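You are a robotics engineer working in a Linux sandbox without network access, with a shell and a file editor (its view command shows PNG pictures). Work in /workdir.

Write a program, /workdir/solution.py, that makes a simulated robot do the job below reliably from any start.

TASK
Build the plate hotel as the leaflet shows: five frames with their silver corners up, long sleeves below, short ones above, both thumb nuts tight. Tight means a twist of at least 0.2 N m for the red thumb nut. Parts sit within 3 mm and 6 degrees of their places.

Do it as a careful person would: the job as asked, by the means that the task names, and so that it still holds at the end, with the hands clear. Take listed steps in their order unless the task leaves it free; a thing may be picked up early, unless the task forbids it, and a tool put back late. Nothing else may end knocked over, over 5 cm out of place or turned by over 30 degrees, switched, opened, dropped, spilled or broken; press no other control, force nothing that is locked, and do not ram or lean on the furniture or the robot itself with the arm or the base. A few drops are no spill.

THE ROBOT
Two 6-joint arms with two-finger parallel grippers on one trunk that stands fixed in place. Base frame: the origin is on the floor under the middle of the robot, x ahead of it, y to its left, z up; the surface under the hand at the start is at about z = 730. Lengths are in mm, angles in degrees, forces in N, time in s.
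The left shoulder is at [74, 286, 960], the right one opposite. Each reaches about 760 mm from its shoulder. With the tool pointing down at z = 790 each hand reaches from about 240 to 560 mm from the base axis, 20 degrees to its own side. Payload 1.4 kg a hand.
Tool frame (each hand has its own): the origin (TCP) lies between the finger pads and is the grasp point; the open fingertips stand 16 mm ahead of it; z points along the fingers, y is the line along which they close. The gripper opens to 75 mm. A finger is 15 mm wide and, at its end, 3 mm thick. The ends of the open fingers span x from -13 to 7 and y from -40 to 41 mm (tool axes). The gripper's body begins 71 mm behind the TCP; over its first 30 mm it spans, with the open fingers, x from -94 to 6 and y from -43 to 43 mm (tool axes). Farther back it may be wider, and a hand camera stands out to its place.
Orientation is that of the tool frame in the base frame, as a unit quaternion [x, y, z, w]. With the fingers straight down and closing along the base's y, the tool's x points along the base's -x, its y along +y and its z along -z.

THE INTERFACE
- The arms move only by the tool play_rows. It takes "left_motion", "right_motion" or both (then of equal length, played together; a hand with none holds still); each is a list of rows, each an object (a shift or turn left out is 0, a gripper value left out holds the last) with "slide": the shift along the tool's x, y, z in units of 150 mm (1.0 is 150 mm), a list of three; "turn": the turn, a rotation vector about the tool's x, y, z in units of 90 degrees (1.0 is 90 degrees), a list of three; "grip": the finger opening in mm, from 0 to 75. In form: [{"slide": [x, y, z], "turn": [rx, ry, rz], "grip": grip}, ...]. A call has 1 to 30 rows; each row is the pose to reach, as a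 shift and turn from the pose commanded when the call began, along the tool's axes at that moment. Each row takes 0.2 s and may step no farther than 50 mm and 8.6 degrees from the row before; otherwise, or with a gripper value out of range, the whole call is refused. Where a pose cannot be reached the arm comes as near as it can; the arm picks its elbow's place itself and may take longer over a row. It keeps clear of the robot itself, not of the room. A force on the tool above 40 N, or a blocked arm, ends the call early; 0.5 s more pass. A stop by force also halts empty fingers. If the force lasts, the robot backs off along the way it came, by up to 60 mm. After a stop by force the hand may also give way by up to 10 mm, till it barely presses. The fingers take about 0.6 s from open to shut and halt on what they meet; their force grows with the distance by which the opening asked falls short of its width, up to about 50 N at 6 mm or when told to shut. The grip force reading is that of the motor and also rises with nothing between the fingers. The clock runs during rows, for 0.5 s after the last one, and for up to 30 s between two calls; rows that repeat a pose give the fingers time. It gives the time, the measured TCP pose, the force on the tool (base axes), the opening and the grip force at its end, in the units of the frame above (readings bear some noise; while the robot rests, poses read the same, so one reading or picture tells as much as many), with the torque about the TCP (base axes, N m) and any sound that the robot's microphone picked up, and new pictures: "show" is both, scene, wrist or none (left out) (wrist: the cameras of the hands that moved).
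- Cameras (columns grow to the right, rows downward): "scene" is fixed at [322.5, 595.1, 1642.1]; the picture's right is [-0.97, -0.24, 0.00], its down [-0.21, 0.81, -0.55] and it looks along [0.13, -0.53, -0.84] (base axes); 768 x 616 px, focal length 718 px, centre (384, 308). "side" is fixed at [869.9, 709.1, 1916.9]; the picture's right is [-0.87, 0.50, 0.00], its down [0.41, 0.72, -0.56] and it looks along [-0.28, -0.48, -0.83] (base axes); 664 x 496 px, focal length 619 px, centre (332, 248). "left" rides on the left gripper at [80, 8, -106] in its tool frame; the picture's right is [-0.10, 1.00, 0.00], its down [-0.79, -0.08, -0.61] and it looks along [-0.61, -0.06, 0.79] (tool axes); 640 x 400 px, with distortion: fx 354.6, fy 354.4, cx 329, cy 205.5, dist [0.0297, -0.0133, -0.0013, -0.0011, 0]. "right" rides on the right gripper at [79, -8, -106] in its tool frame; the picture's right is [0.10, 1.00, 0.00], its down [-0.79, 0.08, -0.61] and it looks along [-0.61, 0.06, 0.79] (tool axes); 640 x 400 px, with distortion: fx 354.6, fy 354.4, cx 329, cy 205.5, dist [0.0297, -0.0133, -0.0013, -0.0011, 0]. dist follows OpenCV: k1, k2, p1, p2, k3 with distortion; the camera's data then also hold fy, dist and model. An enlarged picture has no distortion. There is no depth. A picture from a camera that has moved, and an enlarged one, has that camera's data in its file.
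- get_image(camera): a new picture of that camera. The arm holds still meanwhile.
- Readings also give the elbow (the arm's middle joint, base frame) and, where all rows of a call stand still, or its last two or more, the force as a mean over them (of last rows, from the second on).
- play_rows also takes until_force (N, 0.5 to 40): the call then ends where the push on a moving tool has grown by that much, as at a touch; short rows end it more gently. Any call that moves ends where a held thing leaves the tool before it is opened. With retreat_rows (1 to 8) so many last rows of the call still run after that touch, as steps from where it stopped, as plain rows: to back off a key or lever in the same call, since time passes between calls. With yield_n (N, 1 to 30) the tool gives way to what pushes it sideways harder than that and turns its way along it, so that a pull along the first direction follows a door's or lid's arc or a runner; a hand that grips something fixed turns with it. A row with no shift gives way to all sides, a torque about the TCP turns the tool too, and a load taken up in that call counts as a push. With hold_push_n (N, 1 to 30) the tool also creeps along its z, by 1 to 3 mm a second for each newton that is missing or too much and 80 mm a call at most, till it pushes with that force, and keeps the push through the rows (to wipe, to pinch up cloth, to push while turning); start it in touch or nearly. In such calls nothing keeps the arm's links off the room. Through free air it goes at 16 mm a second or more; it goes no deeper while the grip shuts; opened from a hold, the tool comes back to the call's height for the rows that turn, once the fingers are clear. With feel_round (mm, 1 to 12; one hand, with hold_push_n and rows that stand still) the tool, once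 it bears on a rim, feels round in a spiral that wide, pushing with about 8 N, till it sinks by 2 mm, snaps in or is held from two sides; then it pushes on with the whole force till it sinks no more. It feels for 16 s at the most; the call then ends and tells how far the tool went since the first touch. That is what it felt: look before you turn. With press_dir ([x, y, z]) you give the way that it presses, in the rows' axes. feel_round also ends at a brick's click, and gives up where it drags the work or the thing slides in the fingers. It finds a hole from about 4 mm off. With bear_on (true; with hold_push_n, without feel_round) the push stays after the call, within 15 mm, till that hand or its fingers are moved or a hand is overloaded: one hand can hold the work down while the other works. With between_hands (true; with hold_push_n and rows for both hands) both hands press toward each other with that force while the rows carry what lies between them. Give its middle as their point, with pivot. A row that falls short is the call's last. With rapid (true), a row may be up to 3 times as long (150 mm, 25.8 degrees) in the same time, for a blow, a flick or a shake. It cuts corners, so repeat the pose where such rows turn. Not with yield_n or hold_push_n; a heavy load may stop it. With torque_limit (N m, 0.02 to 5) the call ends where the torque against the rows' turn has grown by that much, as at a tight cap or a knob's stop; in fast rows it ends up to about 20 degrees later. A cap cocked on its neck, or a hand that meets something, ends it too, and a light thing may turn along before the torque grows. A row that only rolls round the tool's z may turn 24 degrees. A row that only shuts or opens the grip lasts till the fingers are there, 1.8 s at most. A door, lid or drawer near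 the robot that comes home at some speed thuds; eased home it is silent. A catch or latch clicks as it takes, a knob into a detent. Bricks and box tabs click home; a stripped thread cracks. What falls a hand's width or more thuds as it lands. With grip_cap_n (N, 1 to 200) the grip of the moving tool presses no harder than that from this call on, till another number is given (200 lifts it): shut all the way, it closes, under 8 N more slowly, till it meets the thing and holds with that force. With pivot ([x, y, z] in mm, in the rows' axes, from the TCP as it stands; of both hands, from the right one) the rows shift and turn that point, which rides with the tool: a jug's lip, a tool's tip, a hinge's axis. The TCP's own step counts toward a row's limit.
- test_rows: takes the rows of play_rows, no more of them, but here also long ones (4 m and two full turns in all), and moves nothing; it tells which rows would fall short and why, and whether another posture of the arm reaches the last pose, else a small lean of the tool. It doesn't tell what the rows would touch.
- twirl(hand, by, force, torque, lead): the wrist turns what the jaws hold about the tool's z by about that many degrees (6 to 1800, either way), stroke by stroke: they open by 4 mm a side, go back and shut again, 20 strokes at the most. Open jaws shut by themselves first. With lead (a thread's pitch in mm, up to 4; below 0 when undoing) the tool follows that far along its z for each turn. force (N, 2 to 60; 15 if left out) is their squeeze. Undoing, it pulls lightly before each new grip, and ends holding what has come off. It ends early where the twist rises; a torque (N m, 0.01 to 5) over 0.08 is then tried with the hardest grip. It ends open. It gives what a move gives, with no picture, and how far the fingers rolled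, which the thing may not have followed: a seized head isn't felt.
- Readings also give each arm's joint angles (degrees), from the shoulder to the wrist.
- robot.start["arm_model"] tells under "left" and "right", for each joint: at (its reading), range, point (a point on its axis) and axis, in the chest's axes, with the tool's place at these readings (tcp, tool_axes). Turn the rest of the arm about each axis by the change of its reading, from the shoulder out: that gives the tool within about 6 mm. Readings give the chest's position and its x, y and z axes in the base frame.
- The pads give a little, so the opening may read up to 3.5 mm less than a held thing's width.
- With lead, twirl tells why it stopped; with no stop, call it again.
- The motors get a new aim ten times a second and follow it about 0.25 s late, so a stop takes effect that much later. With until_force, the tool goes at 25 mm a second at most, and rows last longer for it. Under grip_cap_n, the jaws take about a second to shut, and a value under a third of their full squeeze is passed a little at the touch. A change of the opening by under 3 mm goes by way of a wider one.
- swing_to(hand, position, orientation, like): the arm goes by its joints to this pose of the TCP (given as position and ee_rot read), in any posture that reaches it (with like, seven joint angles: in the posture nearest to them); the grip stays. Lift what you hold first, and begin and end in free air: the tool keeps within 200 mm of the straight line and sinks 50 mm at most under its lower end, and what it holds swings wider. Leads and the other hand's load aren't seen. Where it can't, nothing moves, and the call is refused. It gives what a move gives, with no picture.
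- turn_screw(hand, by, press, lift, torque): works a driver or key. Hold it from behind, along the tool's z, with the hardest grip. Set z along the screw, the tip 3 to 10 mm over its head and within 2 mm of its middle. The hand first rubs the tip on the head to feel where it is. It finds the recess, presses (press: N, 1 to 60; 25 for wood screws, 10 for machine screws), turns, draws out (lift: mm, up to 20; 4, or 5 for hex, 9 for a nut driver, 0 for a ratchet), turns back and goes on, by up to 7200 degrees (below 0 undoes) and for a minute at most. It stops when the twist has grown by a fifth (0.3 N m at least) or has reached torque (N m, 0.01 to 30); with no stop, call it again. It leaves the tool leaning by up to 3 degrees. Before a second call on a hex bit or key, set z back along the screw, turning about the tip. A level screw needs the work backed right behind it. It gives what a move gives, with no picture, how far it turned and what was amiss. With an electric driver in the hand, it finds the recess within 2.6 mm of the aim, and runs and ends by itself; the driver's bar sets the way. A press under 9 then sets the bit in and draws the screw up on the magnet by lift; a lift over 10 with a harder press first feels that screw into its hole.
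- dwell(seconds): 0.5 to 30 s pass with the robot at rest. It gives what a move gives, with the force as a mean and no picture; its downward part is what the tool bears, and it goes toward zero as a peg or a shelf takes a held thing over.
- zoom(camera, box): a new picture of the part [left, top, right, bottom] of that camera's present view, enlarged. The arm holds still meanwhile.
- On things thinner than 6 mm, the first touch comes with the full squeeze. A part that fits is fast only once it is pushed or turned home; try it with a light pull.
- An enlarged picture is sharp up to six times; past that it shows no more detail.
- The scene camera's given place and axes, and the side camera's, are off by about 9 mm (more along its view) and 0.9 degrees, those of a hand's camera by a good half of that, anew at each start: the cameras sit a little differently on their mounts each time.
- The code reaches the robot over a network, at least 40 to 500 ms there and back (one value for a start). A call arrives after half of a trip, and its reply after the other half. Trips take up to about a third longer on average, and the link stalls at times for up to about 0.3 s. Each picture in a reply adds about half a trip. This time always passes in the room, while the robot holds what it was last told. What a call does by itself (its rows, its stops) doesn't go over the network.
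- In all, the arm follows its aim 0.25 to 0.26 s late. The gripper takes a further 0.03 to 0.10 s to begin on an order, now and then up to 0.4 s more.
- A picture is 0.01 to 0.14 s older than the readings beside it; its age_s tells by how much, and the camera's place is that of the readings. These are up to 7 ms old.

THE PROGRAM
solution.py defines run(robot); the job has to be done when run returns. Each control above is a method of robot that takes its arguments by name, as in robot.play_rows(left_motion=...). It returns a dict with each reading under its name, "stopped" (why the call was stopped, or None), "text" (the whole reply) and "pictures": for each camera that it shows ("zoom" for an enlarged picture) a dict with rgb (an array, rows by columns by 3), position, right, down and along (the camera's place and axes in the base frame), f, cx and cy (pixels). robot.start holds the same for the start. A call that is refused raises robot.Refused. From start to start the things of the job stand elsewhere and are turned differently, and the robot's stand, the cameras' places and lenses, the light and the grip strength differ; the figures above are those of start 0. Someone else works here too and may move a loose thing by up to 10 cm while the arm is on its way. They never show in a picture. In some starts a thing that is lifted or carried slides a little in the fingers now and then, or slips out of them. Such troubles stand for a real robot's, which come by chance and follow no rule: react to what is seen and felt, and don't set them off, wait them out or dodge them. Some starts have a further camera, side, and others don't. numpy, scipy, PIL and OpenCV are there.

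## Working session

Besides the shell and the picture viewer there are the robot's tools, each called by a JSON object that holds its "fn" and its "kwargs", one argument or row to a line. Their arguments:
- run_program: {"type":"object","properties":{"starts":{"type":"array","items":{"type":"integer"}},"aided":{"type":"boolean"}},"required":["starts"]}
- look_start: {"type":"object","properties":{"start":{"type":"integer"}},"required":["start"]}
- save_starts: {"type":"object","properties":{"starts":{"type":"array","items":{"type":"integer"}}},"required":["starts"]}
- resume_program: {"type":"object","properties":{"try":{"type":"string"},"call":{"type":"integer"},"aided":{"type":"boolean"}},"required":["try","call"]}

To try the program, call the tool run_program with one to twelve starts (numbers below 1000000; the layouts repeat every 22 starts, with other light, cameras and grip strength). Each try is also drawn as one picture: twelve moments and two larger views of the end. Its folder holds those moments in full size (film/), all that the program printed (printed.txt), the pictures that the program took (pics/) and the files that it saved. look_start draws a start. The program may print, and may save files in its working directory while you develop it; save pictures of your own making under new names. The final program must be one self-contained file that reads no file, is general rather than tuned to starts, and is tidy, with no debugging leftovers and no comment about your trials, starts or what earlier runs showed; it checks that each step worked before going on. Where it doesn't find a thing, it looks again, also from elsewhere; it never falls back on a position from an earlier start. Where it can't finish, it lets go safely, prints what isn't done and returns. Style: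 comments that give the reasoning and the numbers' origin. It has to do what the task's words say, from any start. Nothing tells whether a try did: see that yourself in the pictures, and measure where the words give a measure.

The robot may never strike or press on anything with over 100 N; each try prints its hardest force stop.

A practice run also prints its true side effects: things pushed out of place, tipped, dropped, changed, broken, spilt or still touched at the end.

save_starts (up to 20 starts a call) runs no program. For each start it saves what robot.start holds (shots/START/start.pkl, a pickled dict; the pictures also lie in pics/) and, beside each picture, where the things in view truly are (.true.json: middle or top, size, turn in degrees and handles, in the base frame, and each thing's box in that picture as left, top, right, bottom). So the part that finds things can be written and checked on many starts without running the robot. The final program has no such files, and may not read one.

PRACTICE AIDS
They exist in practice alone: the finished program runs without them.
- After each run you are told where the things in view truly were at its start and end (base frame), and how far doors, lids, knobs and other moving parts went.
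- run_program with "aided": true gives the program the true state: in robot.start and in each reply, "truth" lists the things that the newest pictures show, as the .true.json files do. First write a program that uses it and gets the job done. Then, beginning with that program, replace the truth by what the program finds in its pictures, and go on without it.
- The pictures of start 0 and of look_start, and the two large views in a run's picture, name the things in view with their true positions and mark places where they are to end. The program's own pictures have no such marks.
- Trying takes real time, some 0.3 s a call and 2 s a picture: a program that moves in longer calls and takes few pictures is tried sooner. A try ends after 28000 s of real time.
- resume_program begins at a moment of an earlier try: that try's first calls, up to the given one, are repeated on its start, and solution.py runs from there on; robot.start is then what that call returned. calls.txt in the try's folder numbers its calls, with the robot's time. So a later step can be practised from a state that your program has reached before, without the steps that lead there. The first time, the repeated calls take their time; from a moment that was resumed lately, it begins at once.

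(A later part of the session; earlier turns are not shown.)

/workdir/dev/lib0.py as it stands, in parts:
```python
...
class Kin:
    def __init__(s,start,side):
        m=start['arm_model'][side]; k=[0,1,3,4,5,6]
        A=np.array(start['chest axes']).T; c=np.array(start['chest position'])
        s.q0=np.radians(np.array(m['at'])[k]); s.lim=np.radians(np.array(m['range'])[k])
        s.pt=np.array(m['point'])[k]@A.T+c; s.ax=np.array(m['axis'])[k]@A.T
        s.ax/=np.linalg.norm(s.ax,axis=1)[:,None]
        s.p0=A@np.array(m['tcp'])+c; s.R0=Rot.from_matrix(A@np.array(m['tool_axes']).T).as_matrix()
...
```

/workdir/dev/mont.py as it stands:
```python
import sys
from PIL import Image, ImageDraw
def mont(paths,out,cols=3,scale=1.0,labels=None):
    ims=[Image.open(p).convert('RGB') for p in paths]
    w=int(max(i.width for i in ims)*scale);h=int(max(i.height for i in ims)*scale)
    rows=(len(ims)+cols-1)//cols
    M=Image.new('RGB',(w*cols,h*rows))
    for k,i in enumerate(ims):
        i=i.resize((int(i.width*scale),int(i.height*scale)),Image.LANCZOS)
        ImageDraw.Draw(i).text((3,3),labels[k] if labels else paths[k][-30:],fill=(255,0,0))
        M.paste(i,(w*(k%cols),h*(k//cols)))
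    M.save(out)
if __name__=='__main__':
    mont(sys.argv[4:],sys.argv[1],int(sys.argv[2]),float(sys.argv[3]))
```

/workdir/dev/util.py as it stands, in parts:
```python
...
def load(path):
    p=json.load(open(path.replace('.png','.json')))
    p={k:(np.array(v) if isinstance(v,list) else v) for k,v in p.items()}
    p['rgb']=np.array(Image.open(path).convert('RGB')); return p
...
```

```bash
cd /workdir; cat > dev/m1.py <<'EOF'
import numpy as np
import cv2
from scipy.spatial.transform import Rotation

DEG = np.pi / 180
UP = np.array([0., 0., 1.])
TABLE = 730.


# ---------------------------------------------------------------- poses

def rot(v):
    return cv2.Rodrigues(np.asarray(v, float))[0]


def about(axis, angle):
    """Rotation matrices about a coordinate axis, for any array of angles."""
    c, s = np.cos(angle), np.sin(angle)
    R = np.zeros(np.shape(angle) + (3, 3))
    i, j = (axis + 1) % 3, (axis + 2) % 3
    R[..., axis, axis] = 1
    R[..., i, i] = R[..., j, j] = c
    R[..., j, i], R[..., i, j] = s, -s
    return R


def pose(p=(0, 0, 0), R=np.eye(3)):
    p = np.asarray(p, float)
    T = np.zeros(np.broadcast_shapes(p.shape[:-1], R.shape[:-2]) + (4, 4))
    T[..., :3, :3], T[..., :3, 3], T[..., 3, 3] = R, p, 1
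    return T


def flat(x, y, yaw=0., z=TABLE):
    return pose([x, y, z], about(2, yaw))


def inv(T):
    R = np.swapaxes(T[..., :3, :3], -1, -2)
    return pose(-(R @ T[..., :3, 3:])[..., 0], R)


def apply(T, X):
    return np.asarray(X, float) @ T[:3, :3].T + T[:3, 3]


def twist(x):
    return pose(x[:3], rot(x[3:]))


def untwist(T):
    return np.r_[T[:3, 3], Rotation.from_matrix(T[:3, :3]).as_rotvec()]


def shifted(T, d):
    return pose(d) @ T


def yaw_of(T):
    return np.arctan2(T[1, 0], T[0, 0])


def wrap(a, period=2 * np.pi):
    return (a + period / 2) % period - period / 2


def norm(v):
    return np.linalg.norm(v, axis=-1)


def blend(A, B, n):
    """n poses on the straight way from A (left out) to B."""
    d = untwist(inv(A) @ B)
    return np.array([A @ twist(d * k / n) for k in range(1, n + 1)])


def tool(p, azimuth, tilt, roll=0.):
    """Tool pose at p that points `tilt` off straight down, toward `azimuth`."""
    return pose(p, about(2, azimuth) @ about(1, -tilt) @ np.diag([-1., 1, -1]) @ about(2, roll))


# ---------------------------------------------------------------- arms

# Link lengths as robot.start["arm_model"] gives them.  The joints are counted alike on both
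# arms here, from the posture with the upper arm upright and forearm and hand level.
SIGN = {'left': 1, 'right': -1}
SHOULDER, UPPER, FOREARM, WRIST, HAND = 20., 264., np.array([245.1, 0, 60.1]), 74., np.array([44., 0, 166.4])
LINK_TO_TOOL = np.array([[0, 0, 1], [0, 1, 0], [-1, 0, 0.]])
LOW, HIGH = np.array([-140, -88, -88, -88, -88, -118]) * DEG, np.array([140, 118, 85, 88, 88, 118]) * DEG


def root(side):
    return np.array([60., 300. * SIGN[side], 960.])


def chain(side, q):
    """Tool pose, and the place and axis of each joint, for any array of joint angles."""
    R0 = about(2, q[..., 0])
    R1 = R0 @ about(1, q[..., 1])
    R2 = R1 @ about(1, q[..., 2])
    R3 = R2 @ about(1, q[..., 3])
    R = R3 @ about(2, -q[..., 4]) @ about(0, q[..., 5]) @ LINK_TO_TOOL
    shoulder = root(side) + SHOULDER * R0[..., 0]
    elbow = shoulder + UPPER * R1[..., 2]
    knuckle = elbow + R2 @ FOREARM
    wrist = knuckle + WRIST * R3[..., 0]
    places = np.stack([0 * wrist + root(side), shoulder, elbow, knuckle, wrist, wrist], -2)
    axes = np.stack([R0[..., 2], R0[..., 1], R0[..., 1], R0[..., 1], -R3[..., 2], R[..., 2]], -2)
    return pose(wrist + R @ HAND, R), places, axes


def fk(side, q):
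    return chain(side, q)[0]


def ik(side, T):
    """Joint angles for any array of tool poses, and the room (mm) left at full stretch."""
    w = T[..., :3, 3] - T[..., :3, :3] @ HAND - root(side)
    q0 = np.arctan2(w[..., 1], w[..., 0])
    M = about(2, -q0) @ T[..., :3, :3] @ LINK_TO_TOOL.T
    pitch = np.arctan2(-M[..., 2, 0], M[..., 0, 0])
    r = np.hypot(w[..., 0], w[..., 1]) - SHOULDER - WRIST * np.cos(pitch)
    z = w[..., 2] + WRIST * np.sin(pitch)
    d, fore = np.hypot(r, z), norm(FOREARM)
    q1 = np.arctan2(r, z) - np.arccos(np.clip((d * d + UPPER ** 2 - fore ** 2) / (2 * d * UPPER), -1, 1))
    q2 = np.arccos(np.clip((d * d - UPPER ** 2 - fore ** 2) / (2 * UPPER * fore), -1, 1))
    q2 = q2 - np.arctan2(FOREARM[0], FOREARM[2])
    q = [q0, q1, q2, pitch - q1 - q2, -np.arcsin(np.clip(M[..., 1, 0], -1, 1)), np.arctan2(-M[..., 1, 2], M[..., 1, 1])]
    return np.stack(q, -1), UPPER + fore - d
EOF
cat > dev/m2x.py <<'EOF'

import pickle
np.set_printoptions(precision=2,suppress=True,linewidth=200)
FRICTION = np.array([.3, 1.1, .8, .65, .6, .65]) * DEG
LOG=[]
def read_pose(r, side):
    return pose(r[side + '_position'], Rotation.from_quat(r[side + '_ee_rot']).as_matrix())
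class Arm:
    def __init__(s, robot, side):
        s.robot, s.side = robot, side
        s.sense(robot.start); s.cmd = s.q.copy(); s.bias = np.zeros(6); s.way=np.zeros(6)
    def sense(s, r):
        s.r=r; s.T = read_pose(r, s.side); s.q = ik(s.side, s.T)[0]; s.opening = r[s.side + '_opening']
    def swing(s,T):
        r=s.robot.swing_to(hand=s.side,position=T[:3,3].tolist(),orientation=Rotation.from_matrix(T[:3,:3]).as_quat().tolist())
        s.sense(r); s.cmd=ik(s.side,T)[0]; s.goal=T
    def commands(s, path):
        at, cmd, out = s.q.copy(), s.cmd.copy(), []
        s.moved=np.zeros(6,bool)
        for q in path:
            go = abs(q - at) > .05 * DEG
            s.way = np.where(go, np.sign(q - at), s.way); s.moved|=go
            at = np.where(go, q, at)
            cmd = np.where(go, q + s.bias + s.way * FRICTION, cmd)
            out.append(cmd)
        return out
    def rows(s,cmds,grip=None):
        T0=fk(s.side,s.cmd);A=T0;out=[]
        for c in cmds:
            B=fk(s.side,c);d=untwist(inv(A)@B);n=int(max(norm(d[:3])/49,norm(d[3:])/DEG/8.4))+1
            for T in blend(A,B,n):
                d=untwist(inv(T0)@T);out.append({'slide':(d[:3]/150).tolist(),'turn':(d[3:]/(90*DEG)).tolist()})
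                if grip is not None: out[-1]['grip']=grip
            A=B
        return out
    def follow(s,path,grip=None,hold=1,learn=.8,tag='',**kw):
        q0=s.q
        cmds=s.commands(list(path)+[path[-1]]*hold)
        for i in range(0,len(cmds),24):
            part=cmds[i:i+24]
            r=s.robot.play_rows(**{s.side+'_motion':s.rows(part,grip)},**kw);s.cmd=part[-1];s.sense(r)
            if r['stopped']: print('STOP',r['stopped'])
        LOG.append(dict(side=s.side,tag=tag,q0=q0,goal=path[-1],cmd=s.cmd,q=s.q,bias=s.bias.copy(),way=s.way,n=len(cmds),r={k:v for k,v in r.items() if k!='pictures'}))
        s.bias=s.bias+learn*s.moved*(s.cmd-s.q-s.way*FRICTION-s.bias)
        return r
    def line(s,T,step=30,astep=6,**kw):
        d=untwist(inv(s.T)@T);n=int(max(norm(d[:3])/step,norm(d[3:])/DEG/astep))+1
        q,room=ik(s.side,blend(s.T,T,n))
        if room.min()<2 or (q<LOW).any() or (q>HIGH).any(): print('UNREACHABLE',room.min(),q[-1]/DEG)
        s.goal=T
        return s.follow(q,**kw)
    def settle(s,tol=.5,n=4,**kw):
        for k in range(n):
            e=untwist(inv(s.T)@s.goal)
            if norm(e[:3])<tol and norm(e[3:])<tol*.5*DEG: break
            s.follow([ik(s.side,s.goal)[0]],tag='settle%d'%k,**kw)
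    def to(s,T,tol=.5,**kw):
        s.line(T,**kw);s.settle(tol)
    def grip(s,g,**kw):
        r=s.robot.play_rows(**{s.side+'_motion':[{'grip':g}]},**kw);s.sense(r);return r
    def show(s,tag=''):
        e=s.T[:3,3]-s.goal[:3,3]
        print(tag,'t=%.1f'%s.r['t'],s.T[:3,3],'err',e,untwist(inv(s.goal)@s.T)[3:]/DEG,'cmd-q',(s.cmd-s.q)/DEG,'F',s.r[s.side+'_ft_force'],s.r[s.side+'_wrist_torque'],'open',s.opening)
EOF
cat > dev/t1.py <<'EOF'
import sys;sys.path.insert(0,'/workdir/dev')
from m1 import *
import json
rng=np.random.default_rng(0)
q=rng.uniform(-.6,.6,(5,6));T=fk('left',q);print(abs(ik('left',T)[0]-q).max())
for s in (9,11,21):
    print(s)
    t=json.load(open(f'/workdir/shots/{s}/pics/000_scene.true.json'))
    for o in (t if isinstance(t,list) else t['things']): print('  ',{k:v for k,v in o.items() if k not in('box','size')})
EOF
python3 dev/t1.py; ls shots/9/pics; python3 dev/mont.py dev/m1.png 3 .7 shots/{9,11,21}/pics/*scene.png
```

```text
8.881784197001252e-16
9
   {'name': 'hotel base', 'centre': [454.0, 6.0, 837.0], 'yaw': -90.0, 'tilt': 0, 'foot_top_z': [730.0, 944.0]}
   {'name': 'plate frame', 'centre': [539.0, 243.0, 739.0], 'yaw': -85.0, 'tilt': 0, 'foot_top_z': [730.0, 748.0]}
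   {'name': 'long sleeve', 'centre': [552.0, -61.0, 750.0], 'yaw': 6.0, 'tilt': 0, 'foot_top_z': [730.0, 770.0]}
   {'name': 'long sleeve', 'centre': [315.0, 80.0, 756.0], 'yaw': 40.0, 'tilt': 0, 'foot_top_z': [736.0, 776.0]}
   {'name': 'plate frame', 'centre': [688.0, -276.0, 739.0], 'yaw': 72.0, 'tilt': 0, 'foot_top_z': [730.0, 748.0]}
   {'name': 'long sleeve', 'centre': [582.0, 18.0, 750.0], 'yaw': 32.0, 'tilt': 0, 'foot_top_z': [730.0, 770.0]}
   {'name': 'long sleeve', 'centre': [323.0, -147.0, 750.0], 'yaw': -149.0, 'tilt': 0, 'foot_top_z': [730.0, 770.0]}
   {'name': 'plate frame', 'centre': [405.0, 304.0, 739.0], 'yaw': -86.0, 'tilt': 0, 'foot_top_z': [730.0, 748.0]}
   {'name': 'short sleeve', 'centre': [367.0, -21.0, 742.0], 'yaw': -81.0, 'tilt': 0, 'foot_top_z': [730.0, 754.0]}
   {'name': 'short sleeve', 'centre': [228.0, 103.0, 742.0], 'yaw': 135.0, 'tilt': 0, 'foot_top_z': [730.0, 754.0]}
   {'name': 'plate frame', 'centre': [405.0, -220.0, 739.0], 'yaw': -89.0, 'tilt': 0, 'foot_top_z': [730.0, 748.0]}
   {'name': 'short sleeve', 'centre': [259.0, -235.0, 742.0], 'yaw': 166.0, 'tilt': 0, 'foot_top_z': [730.0, 754.0]}
   {'name': 'short sleeve', 'centre': [597.0, -61.0, 742.0], 'yaw': -68.0, 'tilt': 0, 'foot_top_z': [730.0, 754.0]}
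   {'name': 'plate frame', 'centre': [278.0, 267.0, 739.0], 'yaw': -85.0, 'tilt': 0, 'foot_top_z': [730.0, 748.0]}
   {'name': 'red thumb nut', 'centre': [590.0, -124.0, 738.0], 'yaw': 159.0, 'tilt': 0, 'foot_top_z': [730.0, 746.0]}
   {'name': 'red thumb nut', 'centre': [312.0, -202.0, 738.0], 'yaw': -153.0, 'tilt': 0, 'foot_top_z': [730.0, 746.0]}
11
   {'name': 'hotel base', 'centre': [480.0, -31.0, 837.0], 'yaw': -90.0, 'tilt': 0, 'foot_top_z': [730.0, 944.0]}
   {'name': 'plate frame', 'centre': [573.0, 227.0, 739.0], 'yaw': -87.0, 'tilt': 0, 'foot_top_z': [730.0, 748.0]}
   {'name': 'long sleeve', 'centre': [385.0, -146.0, 750.0], 'yaw': -86.0, 'tilt': 0, 'foot_top_z': [730.0, 770.0]}
   {'name': 'long sleeve', 'centre': [625.0, 1.0, 750.0], 'yaw': -38.0, 'tilt': 0, 'foot_top_z': [730.0, 770.0]}
   {'name': 'plate frame', 'centre': [708.0, -283.0, 739.0], 'yaw': 12.0, 'tilt': 0, 'foot_top_z': [730.0, 748.0]}
   {'name': 'long sleeve', 'centre': [275.0, -153.0, 750.0], 'yaw': -122.0, 'tilt': 0, 'foot_top_z': [730.0, 770.0]}
   {'name': 'long sleeve', 'centre': [434.0, 104.0, 750.0], 'yaw': 152.0, 'tilt': 0, 'foot_top_z': [730.0, 770.0]}
   {'name': 'plate frame', 'centre': [457.0, 232.0, 739.0], 'yaw': -91.0, 'tilt': 0, 'foot_top_z': [730.0, 748.0]}
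   {'name': 'short sleeve', 'centre': [486.0, 101.0, 742.0], 'yaw': 138.0, 'tilt': 0, 'foot_top_z': [730.0, 754.0]}
   {'name': 'short sleeve', 'centre': [290.0, 102.0, 742.0], 'yaw': -95.0, 'tilt': 0, 'foot_top_z': [730.0, 754.0]}
   {'name': 'plate frame', 'centre': [473.0, -266.0, 739.0], 'yaw': -89.0, 'tilt': 0, 'foot_top_z': [730.0, 748.0]}
   {'name': 'short sleeve', 'centre': [569.0, 42.0, 742.0], 'yaw': -68.0, 'tilt': 0, 'foot_top_z': [730.0, 754.0]}
   {'name': 'short sleeve', 'centre': [350.0, -197.0, 742.0], 'yaw': 43.0, 'tilt': 0, 'foot_top_z': [730.0, 754.0]}
   {'name': 'plate frame', 'centre': [335.0, 230.0, 739.0], 'yaw': -86.0, 'tilt': 0, 'foot_top_z': [730.0, 748.0]}
   {'name': 'red thumb nut', 'centre': [408.0, -431.0, 738.0], 'yaw': 26.0, 'tilt': 0, 'foot_top_z': [730.0, 746.0]}
   {'name': 'red thumb nut', 'centre': [325.0, -265.0, 738.0], 'yaw': 61.0, 'tilt': 0, 'foot_top_z': [730.0, 746.0]}
21
   {'name': 'hotel base', 'centre': [455.0, 30.0, 837.0], 'yaw': -90.0, 'tilt': 0, 'foot_top_z': [730.0, 944.0]}
   {'name': 'plate frame', 'centre': [543.0, 307.0, 739.0], 'yaw': -104.0, 'tilt': 0, 'foot_top_z': [730.0, 748.0]}
   {'name': 'long sleeve', 'centre': [648.0, 54.0, 750.0], 'yaw': -112.0, 'tilt': 0, 'foot_top_z': [730.0, 770.0]}
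   {'name': 'long sleeve', 'centre': [367.0, 48.0, 750.0], 'yaw': 77.0, 'tilt': 0, 'foot_top_z': [730.0, 770.0]}
   {'name': 'plate frame', 'centre': [592.0, -205.0, 739.0], 'yaw': -16.0, 'tilt': 0, 'foot_top_z': [730.0, 748.0]}
   {'name': 'long sleeve', 'centre': [566.0, 25.0, 750.0], 'yaw': -27.0, 'tilt': 0, 'foot_top_z': [730.0, 770.0]}
   {'name': 'long sleeve', 'centre': [307.0, 49.0, 756.0], 'yaw': -53.0, 'tilt': 0, 'foot_top_z': [736.0, 776.0]}
   {'name': 'plate frame', 'centre': [399.0, 258.0, 739.0], 'yaw': -93.0, 'tilt': 0, 'foot_top_z': [730.0, 748.0]}
   {'name': 'short sleeve', 'centre': [237.0, 58.0, 742.0], 'yaw': -155.0, 'tilt': 0, 'foot_top_z': [730.0, 754.0]}
   {'name': 'short sleeve', 'centre': [344.0, 127.0, 748.0], 'yaw': -70.0, 'tilt': 0, 'foot_top_z': [736.0, 760.0]}
   {'name': 'plate frame', 'centre': [412.0, -252.0, 739.0], 'yaw': -88.0, 'tilt': 0, 'foot_top_z': [730.0, 748.0]}
   {'name': 'short sleeve', 'centre': [225.0, -70.0, 742.0], 'yaw': -138.0, 'tilt': 0, 'foot_top_z': [730.0, 754.0]}
   {'name': 'short sleeve', 'centre': [432.0, -107.0, 742.0], 'yaw': 9.0, 'tilt': 0, 'foot_top_z': [730.0, 754.0]}
   {'name': 'plate frame', 'centre': [283.0, 286.0, 739.0], 'yaw': -91.0, 'tilt': 0, 'foot_top_z': [730.0, 748.0]}
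   {'name': 'red thumb nut', 'centre': [317.0, -94.0, 738.0], 'yaw': 112.0, 'tilt': 0, 'foot_top_z': [730.0, 746.0]}
   {'name': 'red thumb nut', 'centre': [319.0, -182.0, 738.0], 'yaw': 19.0, 'tilt': 0, 'foot_top_z': [730.0, 746.0]}
000_left.json
000_left.png
000_left.true.json
000_right.json
000_right.png
000_right.true.json
000_scene.json
000_scene.png
000_scene.true.json
000_side.json
000_side.png
000_side.true.json
```

View /workdir/dev/m1.png

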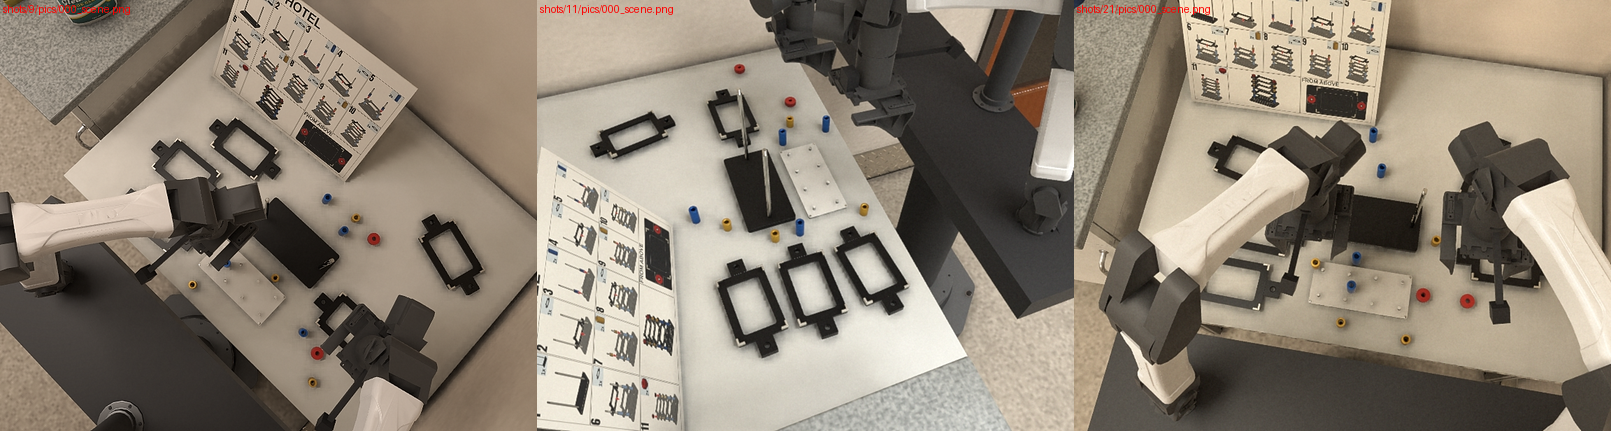

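```bash
cd /workdir; python3 -c "
from PIL import Image
import numpy as np
ims=[]
for s,c in ((9,'left'),(11,'right')):
    a=np.array(Image.open(f'shots/{s}/pics/000_{c}.png').convert('RGB')).astype(float)
    a=255*(a/255)**.55
    ims.append(Image.fromarray(a.astype('uint8')).crop((0,100,640,400)).resize((1280,600),Image.LANCZOS))
M=Image.new('RGB',(1280,1200))
for i,m in enumerate(ims): M.paste(m,(0,600*i))
M.save('dev/m1.png')"
```

```text
(no output)
```

View /workdir/dev/m1.png

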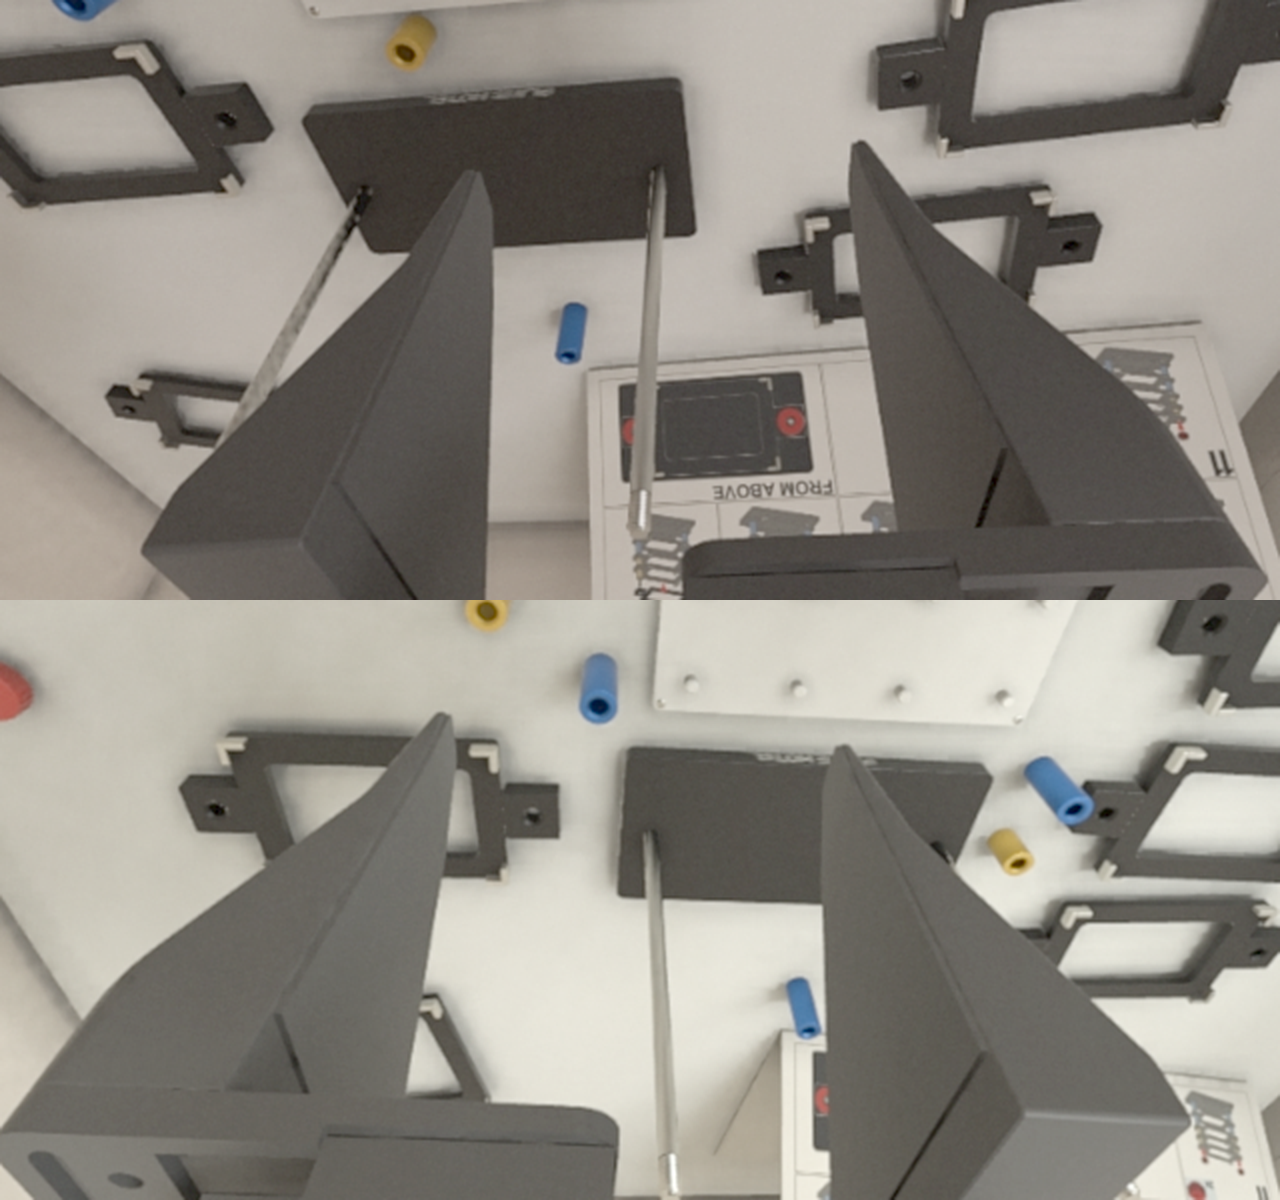

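```bash
cd /workdir; cat > dev/e5.py <<'EOF'

def run(robot):
    L,R=Arm(robot,'left'),Arm(robot,'right')
    L.swing(tool([330,300,950],0,0));R.swing(tool([330,-300,950],0,0))
    L.line(tool([380,150,990],-20*DEG,-5*DEG));R.line(tool([380,-330,860],0,-10*DEG))
    for g in (75,55,35,15,0,75):
        r=robot.play_rows(left_motion=[{'grip':g}]*2,right_motion=[{'grip':g}]*2,show='wrist')
        LOG.append(dict(tag='grip',g=g,r={k:v for k,v in r.items() if k!='pictures'}))
    rng=np.random.default_rng(0)
    for k in range(6):
        T=tool([rng.uniform(380,480),rng.uniform(-330,-200),rng.uniform(830,960)],rng.uniform(-.3,.3),25*DEG)
        R.line(T,tag='big');R.settle(.3)
        for j in range(2):
            T=shifted(T,rng.normal(0,2,3));R.line(T,tag='small');R.settle(.3)
        for j in range(3): R.line(shifted(T,[0,0,-12*(j+1)]),step=3,tag='down')
    pickle.dump(LOG,open('log.pkl','wb'))
EOF
cat dev/m1.py dev/m2x.py dev/e5.py > solution.py
```

```text
(no output)
```

{"fn": "run_program", "kwargs": {
  "starts": [9,11,21,2,3,7],
  "aided": true
}}

```text
start 9: the program ran to its end; ended at 157 s after 118 calls; force stops 0; side effects: none; picture: runs/009_start9/film.png
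truly, at the start (base frame, mm): hotel base middle [454.0, 6.0, 837.0], turned -90.0 degrees; plate frame middle [539.0, 243.0, 739.0], turned -85.0 degrees; long sleeve middle [552.0, -61.0, 750.0], turned 6.0 degrees; long sleeve middle [315.0, 80.0, 756.0], turned 40.0 degrees; plate frame middle [688.0, -276.0, 739.0], turned 72.0 degrees; long sleeve middle [582.0, 18.0, 750.0], turned 32.0 degrees; long sleeve middle [323.0, -147.0, 750.0], turned -149.0 degrees; plate frame middle [405.0, 304.0, 739.0], turned -86.0 degrees; short sleeve middle [367.0, -21.0, 742.0], turned -81.0 degrees; short sleeve middle [228.0, 103.0, 742.0], turned 135.0 degrees; plate frame middle [405.0, -220.0, 739.0], turned -89.0 degrees; short sleeve middle [259.0, -235.0, 742.0], turned 166.0 degrees; short sleeve middle [597.0, -61.0, 742.0], turned -68.0 degrees; plate frame middle [278.0, 267.0, 739.0], turned -85.0 degrees; red thumb nut middle [590.0, -124.0, 738.0], turned 159.0 degrees; red thumb nut middle [312.0, -202.0, 738.0], turned -153.0 degrees
truly, at the end (base frame, mm): hotel base middle [454.0, 6.0, 837.0], turned -90.0 degrees; plate frame middle [539.0, 243.0, 739.0], turned -85.0 degrees; long sleeve middle [552.0, -61.0, 750.0], turned 6.0 degrees; long sleeve middle [315.0, 80.0, 756.0], turned 40.0 degrees; plate frame middle [688.0, -276.0, 739.0], turned 72.0 degrees; long sleeve middle [582.0, 18.0, 750.0], turned 32.0 degrees; long sleeve middle [323.0, -147.0, 750.0], turned -149.0 degrees; plate frame middle [405.0, 304.0, 739.0], turned -86.0 degrees; short sleeve middle [367.0, -21.0, 742.0], turned -81.0 degrees; short sleeve middle [228.0, 103.0, 742.0], turned 135.0 degrees; plate frame middle [405.0, -220.0, 739.0], turned -89.0 degrees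; short sleeve middle [259.0, -235.0, 742.0], turned 166.0 degrees; short sleeve middle [597.0, -61.0, 742.0], turned -68.0 degrees; plate frame middle [278.0, 267.0, 739.0], turned -85.0 degrees; red thumb nut middle [590.0, -124.0, 738.0], turned 159.0 degrees; red thumb nut middle [312.0, -202.0, 738.0], turned -153.0 degrees
UNREACHABLE 37.865442326616915 [-24.39  34.72 -32.05  92.32   0.38  -4.37]

start 11: the program ran to its end; ended at 160 s after 115 calls; force stops 0; side effects: none; picture: runs/009_start11/film.png
truly, at the start (base frame, mm): hotel base middle [480.0, -31.0, 837.0], turned -90.0 degrees; plate frame middle [573.0, 227.0, 739.0], turned -87.0 degrees; long sleeve middle [385.0, -146.0, 750.0], turned -86.0 degrees; long sleeve middle [625.0, 1.0, 750.0], turned -38.0 degrees; plate frame middle [708.0, -283.0, 739.0], turned 12.0 degrees; long sleeve middle [275.0, -153.0, 750.0], turned -122.0 degrees; long sleeve middle [434.0, 104.0, 750.0], turned 152.0 degrees; plate frame middle [457.0, 232.0, 739.0], turned -91.0 degrees; short sleeve middle [486.0, 101.0, 742.0], turned 138.0 degrees; short sleeve middle [290.0, 102.0, 742.0], turned -95.0 degrees; plate frame middle [473.0, -266.0, 739.0], turned -89.0 degrees; short sleeve middle [569.0, 42.0, 742.0], turned -68.0 degrees; short sleeve middle [350.0, -197.0, 742.0], turned 43.0 degrees; plate frame middle [335.0, 230.0, 739.0], turned -86.0 degrees; red thumb nut middle [408.0, -431.0, 738.0], turned 26.0 degrees; red thumb nut middle [325.0, -265.0, 738.0], turned 61.0 degrees
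truly, at the end (base frame, mm): hotel base middle [480.0, -31.0, 837.0], turned -90.0 degrees; plate frame middle [573.0, 227.0, 739.0], turned -87.0 degrees; long sleeve middle [385.0, -146.0, 750.0], turned -86.0 degrees; long sleeve middle [625.0, 1.0, 750.0], turned -38.0 degrees; plate frame middle [708.0, -283.0, 739.0], turned 12.0 degrees; long sleeve middle [275.0, -153.0, 750.0], turned -122.0 degrees; long sleeve middle [434.0, 104.0, 750.0], turned 152.0 degrees; plate frame middle [457.0, 232.0, 739.0], turned -91.0 degrees; short sleeve middle [486.0, 101.0, 742.0], turned 138.0 degrees; short sleeve middle [290.0, 102.0, 742.0], turned -95.0 degrees; plate frame middle [473.0, -266.0, 739.0], turned -89.0 degrees; short sleeve middle [569.0, 42.0, 742.0], turned -68.0 degrees; short sleeve middle [350.0, -197.0, 742.0], turned 43.0 degrees; plate frame middle [335.0, 230.0, 739.0], turned -86.0 degrees; red thumb nut middle [408.0, -431.0, 738.0], turned 26.0 degrees; red thumb nut middle [325.0, -265.0, 738.0], turned 61.0 degrees
UNREACHABLE 37.86544232661686 [-24.39  34.72 -32.05  92.32   0.38  -4.37]

start 21: the program ran to its end; ended at 154 s after 115 calls; force stops 0; side effects: none; picture: runs/009_start21/film.png
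truly, at the start (base frame, mm): hotel base middle [455.0, 30.0, 837.0], turned -90.0 degrees; plate frame middle [543.0, 307.0, 739.0], turned -104.0 degrees; long sleeve middle [648.0, 54.0, 750.0], turned -112.0 degrees; long sleeve middle [367.0, 48.0, 750.0], turned 77.0 degrees; plate frame middle [592.0, -205.0, 739.0], turned -16.0 degrees; long sleeve middle [566.0, 25.0, 750.0], turned -27.0 degrees; long sleeve middle [307.0, 49.0, 756.0], turned -53.0 degrees; plate frame middle [399.0, 258.0, 739.0], turned -93.0 degrees; short sleeve middle [237.0, 58.0, 742.0], turned -155.0 degrees; short sleeve middle [344.0, 127.0, 748.0], turned -70.0 degrees; plate frame middle [412.0, -252.0, 739.0], turned -88.0 degrees; short sleeve middle [225.0, -70.0, 742.0], turned -138.0 degrees; short sleeve middle [432.0, -107.0, 742.0], turned 9.0 degrees; plate frame middle [283.0, 286.0, 739.0], turned -91.0 degrees; red thumb nut middle [317.0, -94.0, 738.0], turned 112.0 degrees; red thumb nut middle [319.0, -182.0, 738.0], turned 19.0 degrees
truly, at the end (base frame, mm): hotel base middle [455.0, 30.0, 837.0], turned -90.0 degrees; plate frame middle [543.0, 307.0, 739.0], turned -104.0 degrees; long sleeve middle [648.0, 54.0, 750.0], turned -112.0 degrees; long sleeve middle [367.0, 48.0, 750.0], turned 77.0 degrees; plate frame middle [592.0, -205.0, 739.0], turned -16.0 degrees; long sleeve middle [566.0, 25.0, 750.0], turned -27.0 degrees; long sleeve middle [307.0, 49.0, 756.0], turned -53.0 degrees; plate frame middle [399.0, 258.0, 739.0], turned -93.0 degrees; short sleeve middle [237.0, 58.0, 742.0], turned -155.0 degrees; short sleeve middle [344.0, 127.0, 748.0], turned -70.0 degrees; plate frame middle [412.0, -252.0, 739.0], turned -88.0 degrees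; short sleeve middle [225.0, -70.0, 742.0], turned -138.0 degrees; short sleeve middle [432.0, -107.0, 742.0], turned 9.0 degrees; plate frame middle [283.0, 286.0, 739.0], turned -91.0 degrees; red thumb nut middle [317.0, -94.0, 738.0], turned 112.0 degrees; red thumb nut middle [319.0, -182.0, 738.0], turned 19.0 degrees
UNREACHABLE 37.86544232661686 [-24.39  34.72 -32.05  92.32   0.38  -4.37]

start 2: the program ran to its end; ended at 145 s after 118 calls; force stops 0; side effects: none; picture: runs/009_start2/film.png
truly, at the start (base frame, mm): hotel base middle [523.0, 40.0, 837.0], turned -87.0 degrees; plate frame middle [661.0, 323.0, 739.0], turned -94.0 degrees; long sleeve middle [416.0, -181.0, 750.0], turned 7.0 degrees; long sleeve middle [388.0, -136.0, 750.0], turned 177.0 degrees; plate frame middle [605.0, -234.0, 739.0], turned 82.0 degrees; long sleeve middle [677.0, -5.0, 750.0], turned 51.0 degrees; long sleeve middle [370.0, -182.0, 750.0], turned 132.0 degrees; plate frame middle [533.0, 345.0, 739.0], turned 89.0 degrees; short sleeve middle [434.0, -29.0, 748.0], turned 52.0 degrees; short sleeve middle [413.0, 51.0, 748.0], turned -85.0 degrees; plate frame middle [427.0, -317.0, 739.0], turned 48.0 degrees; short sleeve middle [623.0, 124.0, 742.0], turned 51.0 degrees; short sleeve middle [678.0, 59.0, 742.0], turned 77.0 degrees; plate frame middle [385.0, 305.0, 739.0], turned -115.0 degrees; red thumb nut middle [437.0, -130.0, 738.0], turned 146.0 degrees; red thumb nut middle [301.0, -4.0, 738.0], turned -161.0 degrees
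truly, at the end (base frame, mm): hotel base middle [523.0, 40.0, 837.0], turned -87.0 degrees; plate frame middle [661.0, 323.0, 739.0], turned -94.0 degrees; long sleeve middle [416.0, -181.0, 750.0], turned 7.0 degrees; long sleeve middle [388.0, -136.0, 750.0], turned 177.0 degrees; plate frame middle [605.0, -234.0, 739.0], turned 82.0 degrees; long sleeve middle [677.0, -5.0, 750.0], turned 51.0 degrees; long sleeve middle [370.0, -182.0, 750.0], turned 132.0 degrees; plate frame middle [533.0, 345.0, 739.0], turned 89.0 degrees; short sleeve middle [434.0, -29.0, 748.0], turned 52.0 degrees; short sleeve middle [413.0, 51.0, 748.0], turned -85.0 degrees; plate frame middle [427.0, -317.0, 739.0], turned 48.0 degrees; short sleeve middle [623.0, 124.0, 742.0], turned 51.0 degrees; short sleeve middle [678.0, 59.0, 742.0], turned 77.0 degrees; plate frame middle [385.0, 305.0, 739.0], turned -115.0 degrees; red thumb nut middle [437.0, -130.0, 738.0], turned 146.0 degrees; red thumb nut middle [301.0, -4.0, 738.0], turned -161.0 degrees
UNREACHABLE 37.8654423266168 [-24.39  34.72 -32.05  92.32   0.38  -4.37]

start 3: the program ran to its end; ended at 136 s after 118 calls; force stops 0; side effects: none; picture: runs/009_start3/film.png
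truly, at the start (base frame, mm): hotel base middle [496.0, -67.0, 837.0], turned -87.0 degrees; plate frame middle [593.0, 267.0, 739.0], turned 77.0 degrees; long sleeve middle [371.0, -167.0, 756.0], turned 71.0 degrees; long sleeve middle [647.0, -97.0, 750.0], turned -158.0 degrees; plate frame middle [747.0, -194.0, 739.0], turned -1.0 degrees; long sleeve middle [417.0, 70.0, 750.0], turned 19.0 degrees; long sleeve middle [358.0, -22.0, 756.0], turned -100.0 degrees; plate frame middle [456.0, 199.0, 739.0], turned -89.0 degrees; short sleeve middle [341.0, -302.0, 742.0], turned 128.0 degrees; short sleeve middle [537.0, 103.0, 742.0], turned -43.0 degrees; plate frame middle [481.0, -382.0, 739.0], turned 174.0 degrees; short sleeve middle [281.0, -184.0, 742.0], turned -60.0 degrees; short sleeve middle [287.0, -286.0, 742.0], turned 108.0 degrees; plate frame middle [320.0, 197.0, 739.0], turned -104.0 degrees; red thumb nut middle [472.0, -225.0, 738.0], turned 82.0 degrees; red thumb nut middle [488.0, -274.0, 738.0], turned -92.0 degrees
truly, at the end (base frame, mm): hotel base middle [496.0, -67.0, 837.0], turned -87.0 degrees; plate frame middle [593.0, 267.0, 739.0], turned 77.0 degrees; long sleeve middle [371.0, -167.0, 756.0], turned 71.0 degrees; long sleeve middle [647.0, -97.0, 750.0], turned -158.0 degrees; plate frame middle [747.0, -194.0, 739.0], turned -1.0 degrees; long sleeve middle [417.0, 70.0, 750.0], turned 19.0 degrees; long sleeve middle [358.0, -22.0, 756.0], turned -100.0 degrees; plate frame middle [456.0, 199.0, 739.0], turned -89.0 degrees; short sleeve middle [341.0, -302.0, 742.0], turned 128.0 degrees; short sleeve middle [537.0, 103.0, 742.0], turned -43.0 degrees; plate frame middle [481.0, -382.0, 739.0], turned 174.0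 degrees; short sleeve middle [281.0, -184.0, 742.0], turned -60.0 degrees; short sleeve middle [287.0, -286.0, 742.0], turned 108.0 degrees; plate frame middle [320.0, 197.0, 739.0], turned -104.0 degrees; red thumb nut middle [472.0, -225.0, 738.0], turned 82.0 degrees; red thumb nut middle [488.0, -274.0, 738.0], turned -92.0 degrees
UNREACHABLE 37.865442326616915 [-24.39  34.72 -32.05  92.32   0.38  -4.37]

start 7: the program ran to its end; ended at 157 s after 118 calls; force stops 0; side effects: none; picture: runs/009_start7/film.png
truly, at the start (base frame, mm): hotel base middle [565.0, 26.0, 837.0], turned -79.0 degrees; plate frame middle [646.0, 288.0, 739.0], turned -94.0 degrees; long sleeve middle [379.0, 45.0, 756.0], turned -140.0 degrees; long sleeve middle [315.0, -62.0, 750.0], turned 65.0 degrees; plate frame middle [775.0, -189.0, 739.0], turned 46.0 degrees; long sleeve middle [349.0, -240.0, 750.0], turned 95.0 degrees; long sleeve middle [417.0, 35.0, 756.0], turned 134.0 degrees; plate frame middle [512.0, 277.0, 739.0], turned -95.0 degrees; short sleeve middle [334.0, 107.0, 742.0], turned -162.0 degrees; short sleeve middle [690.0, 31.0, 742.0], turned -65.0 degrees; plate frame middle [464.0, -231.0, 739.0], turned -102.0 degrees; short sleeve middle [368.0, -188.0, 742.0], turned 42.0 degrees; short sleeve middle [327.0, -9.0, 742.0], turned -80.0 degrees; plate frame middle [386.0, 244.0, 739.0], turned -88.0 degrees; red thumb nut middle [492.0, -403.0, 738.0], turned -34.0 degrees; red thumb nut middle [565.0, -328.0, 738.0], turned -172.0 degrees
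truly, at the end (base frame, mm): hotel base middle [565.0, 26.0, 837.0], turned -79.0 degrees; plate frame middle [646.0, 288.0, 739.0], turned -94.0 degrees; long sleeve middle [379.0, 45.0, 756.0], turned -140.0 degrees; long sleeve middle [315.0, -62.0, 750.0], turned 65.0 degrees; plate frame middle [775.0, -189.0, 739.0], turned 46.0 degrees; long sleeve middle [349.0, -240.0, 750.0], turned 95.0 degrees; long sleeve middle [417.0, 35.0, 756.0], turned 134.0 degrees; plate frame middle [512.0, 277.0, 739.0], turned -95.0 degrees; short sleeve middle [334.0, 107.0, 742.0], turned -162.0 degrees; short sleeve middle [690.0, 31.0, 742.0], turned -65.0 degrees; plate frame middle [464.0, -231.0, 739.0], turned -102.0 degrees; short sleeve middle [368.0, -188.0, 742.0], turned 42.0 degrees; short sleeve middle [327.0, -9.0, 742.0], turned -80.0 degrees; plate frame middle [386.0, 244.0, 739.0], turned -88.0 degrees; red thumb nut middle [492.0, -403.0, 738.0], turned -34.0 degrees; red thumb nut middle [565.0, -328.0, 738.0], turned -172.0 degrees
UNREACHABLE 37.865442326616744 [-24.39  34.72 -32.05  92.32   0.38  -4.37]
```

```bash
ls /workdir/runs
```

```text
003_start1
004_start4
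005_start4
006_start4
007_start26
007_start4
008_start20
008_start26
008_start4
009_start11
009_start2
009_start21
009_start3
009_start7
009_start9
```

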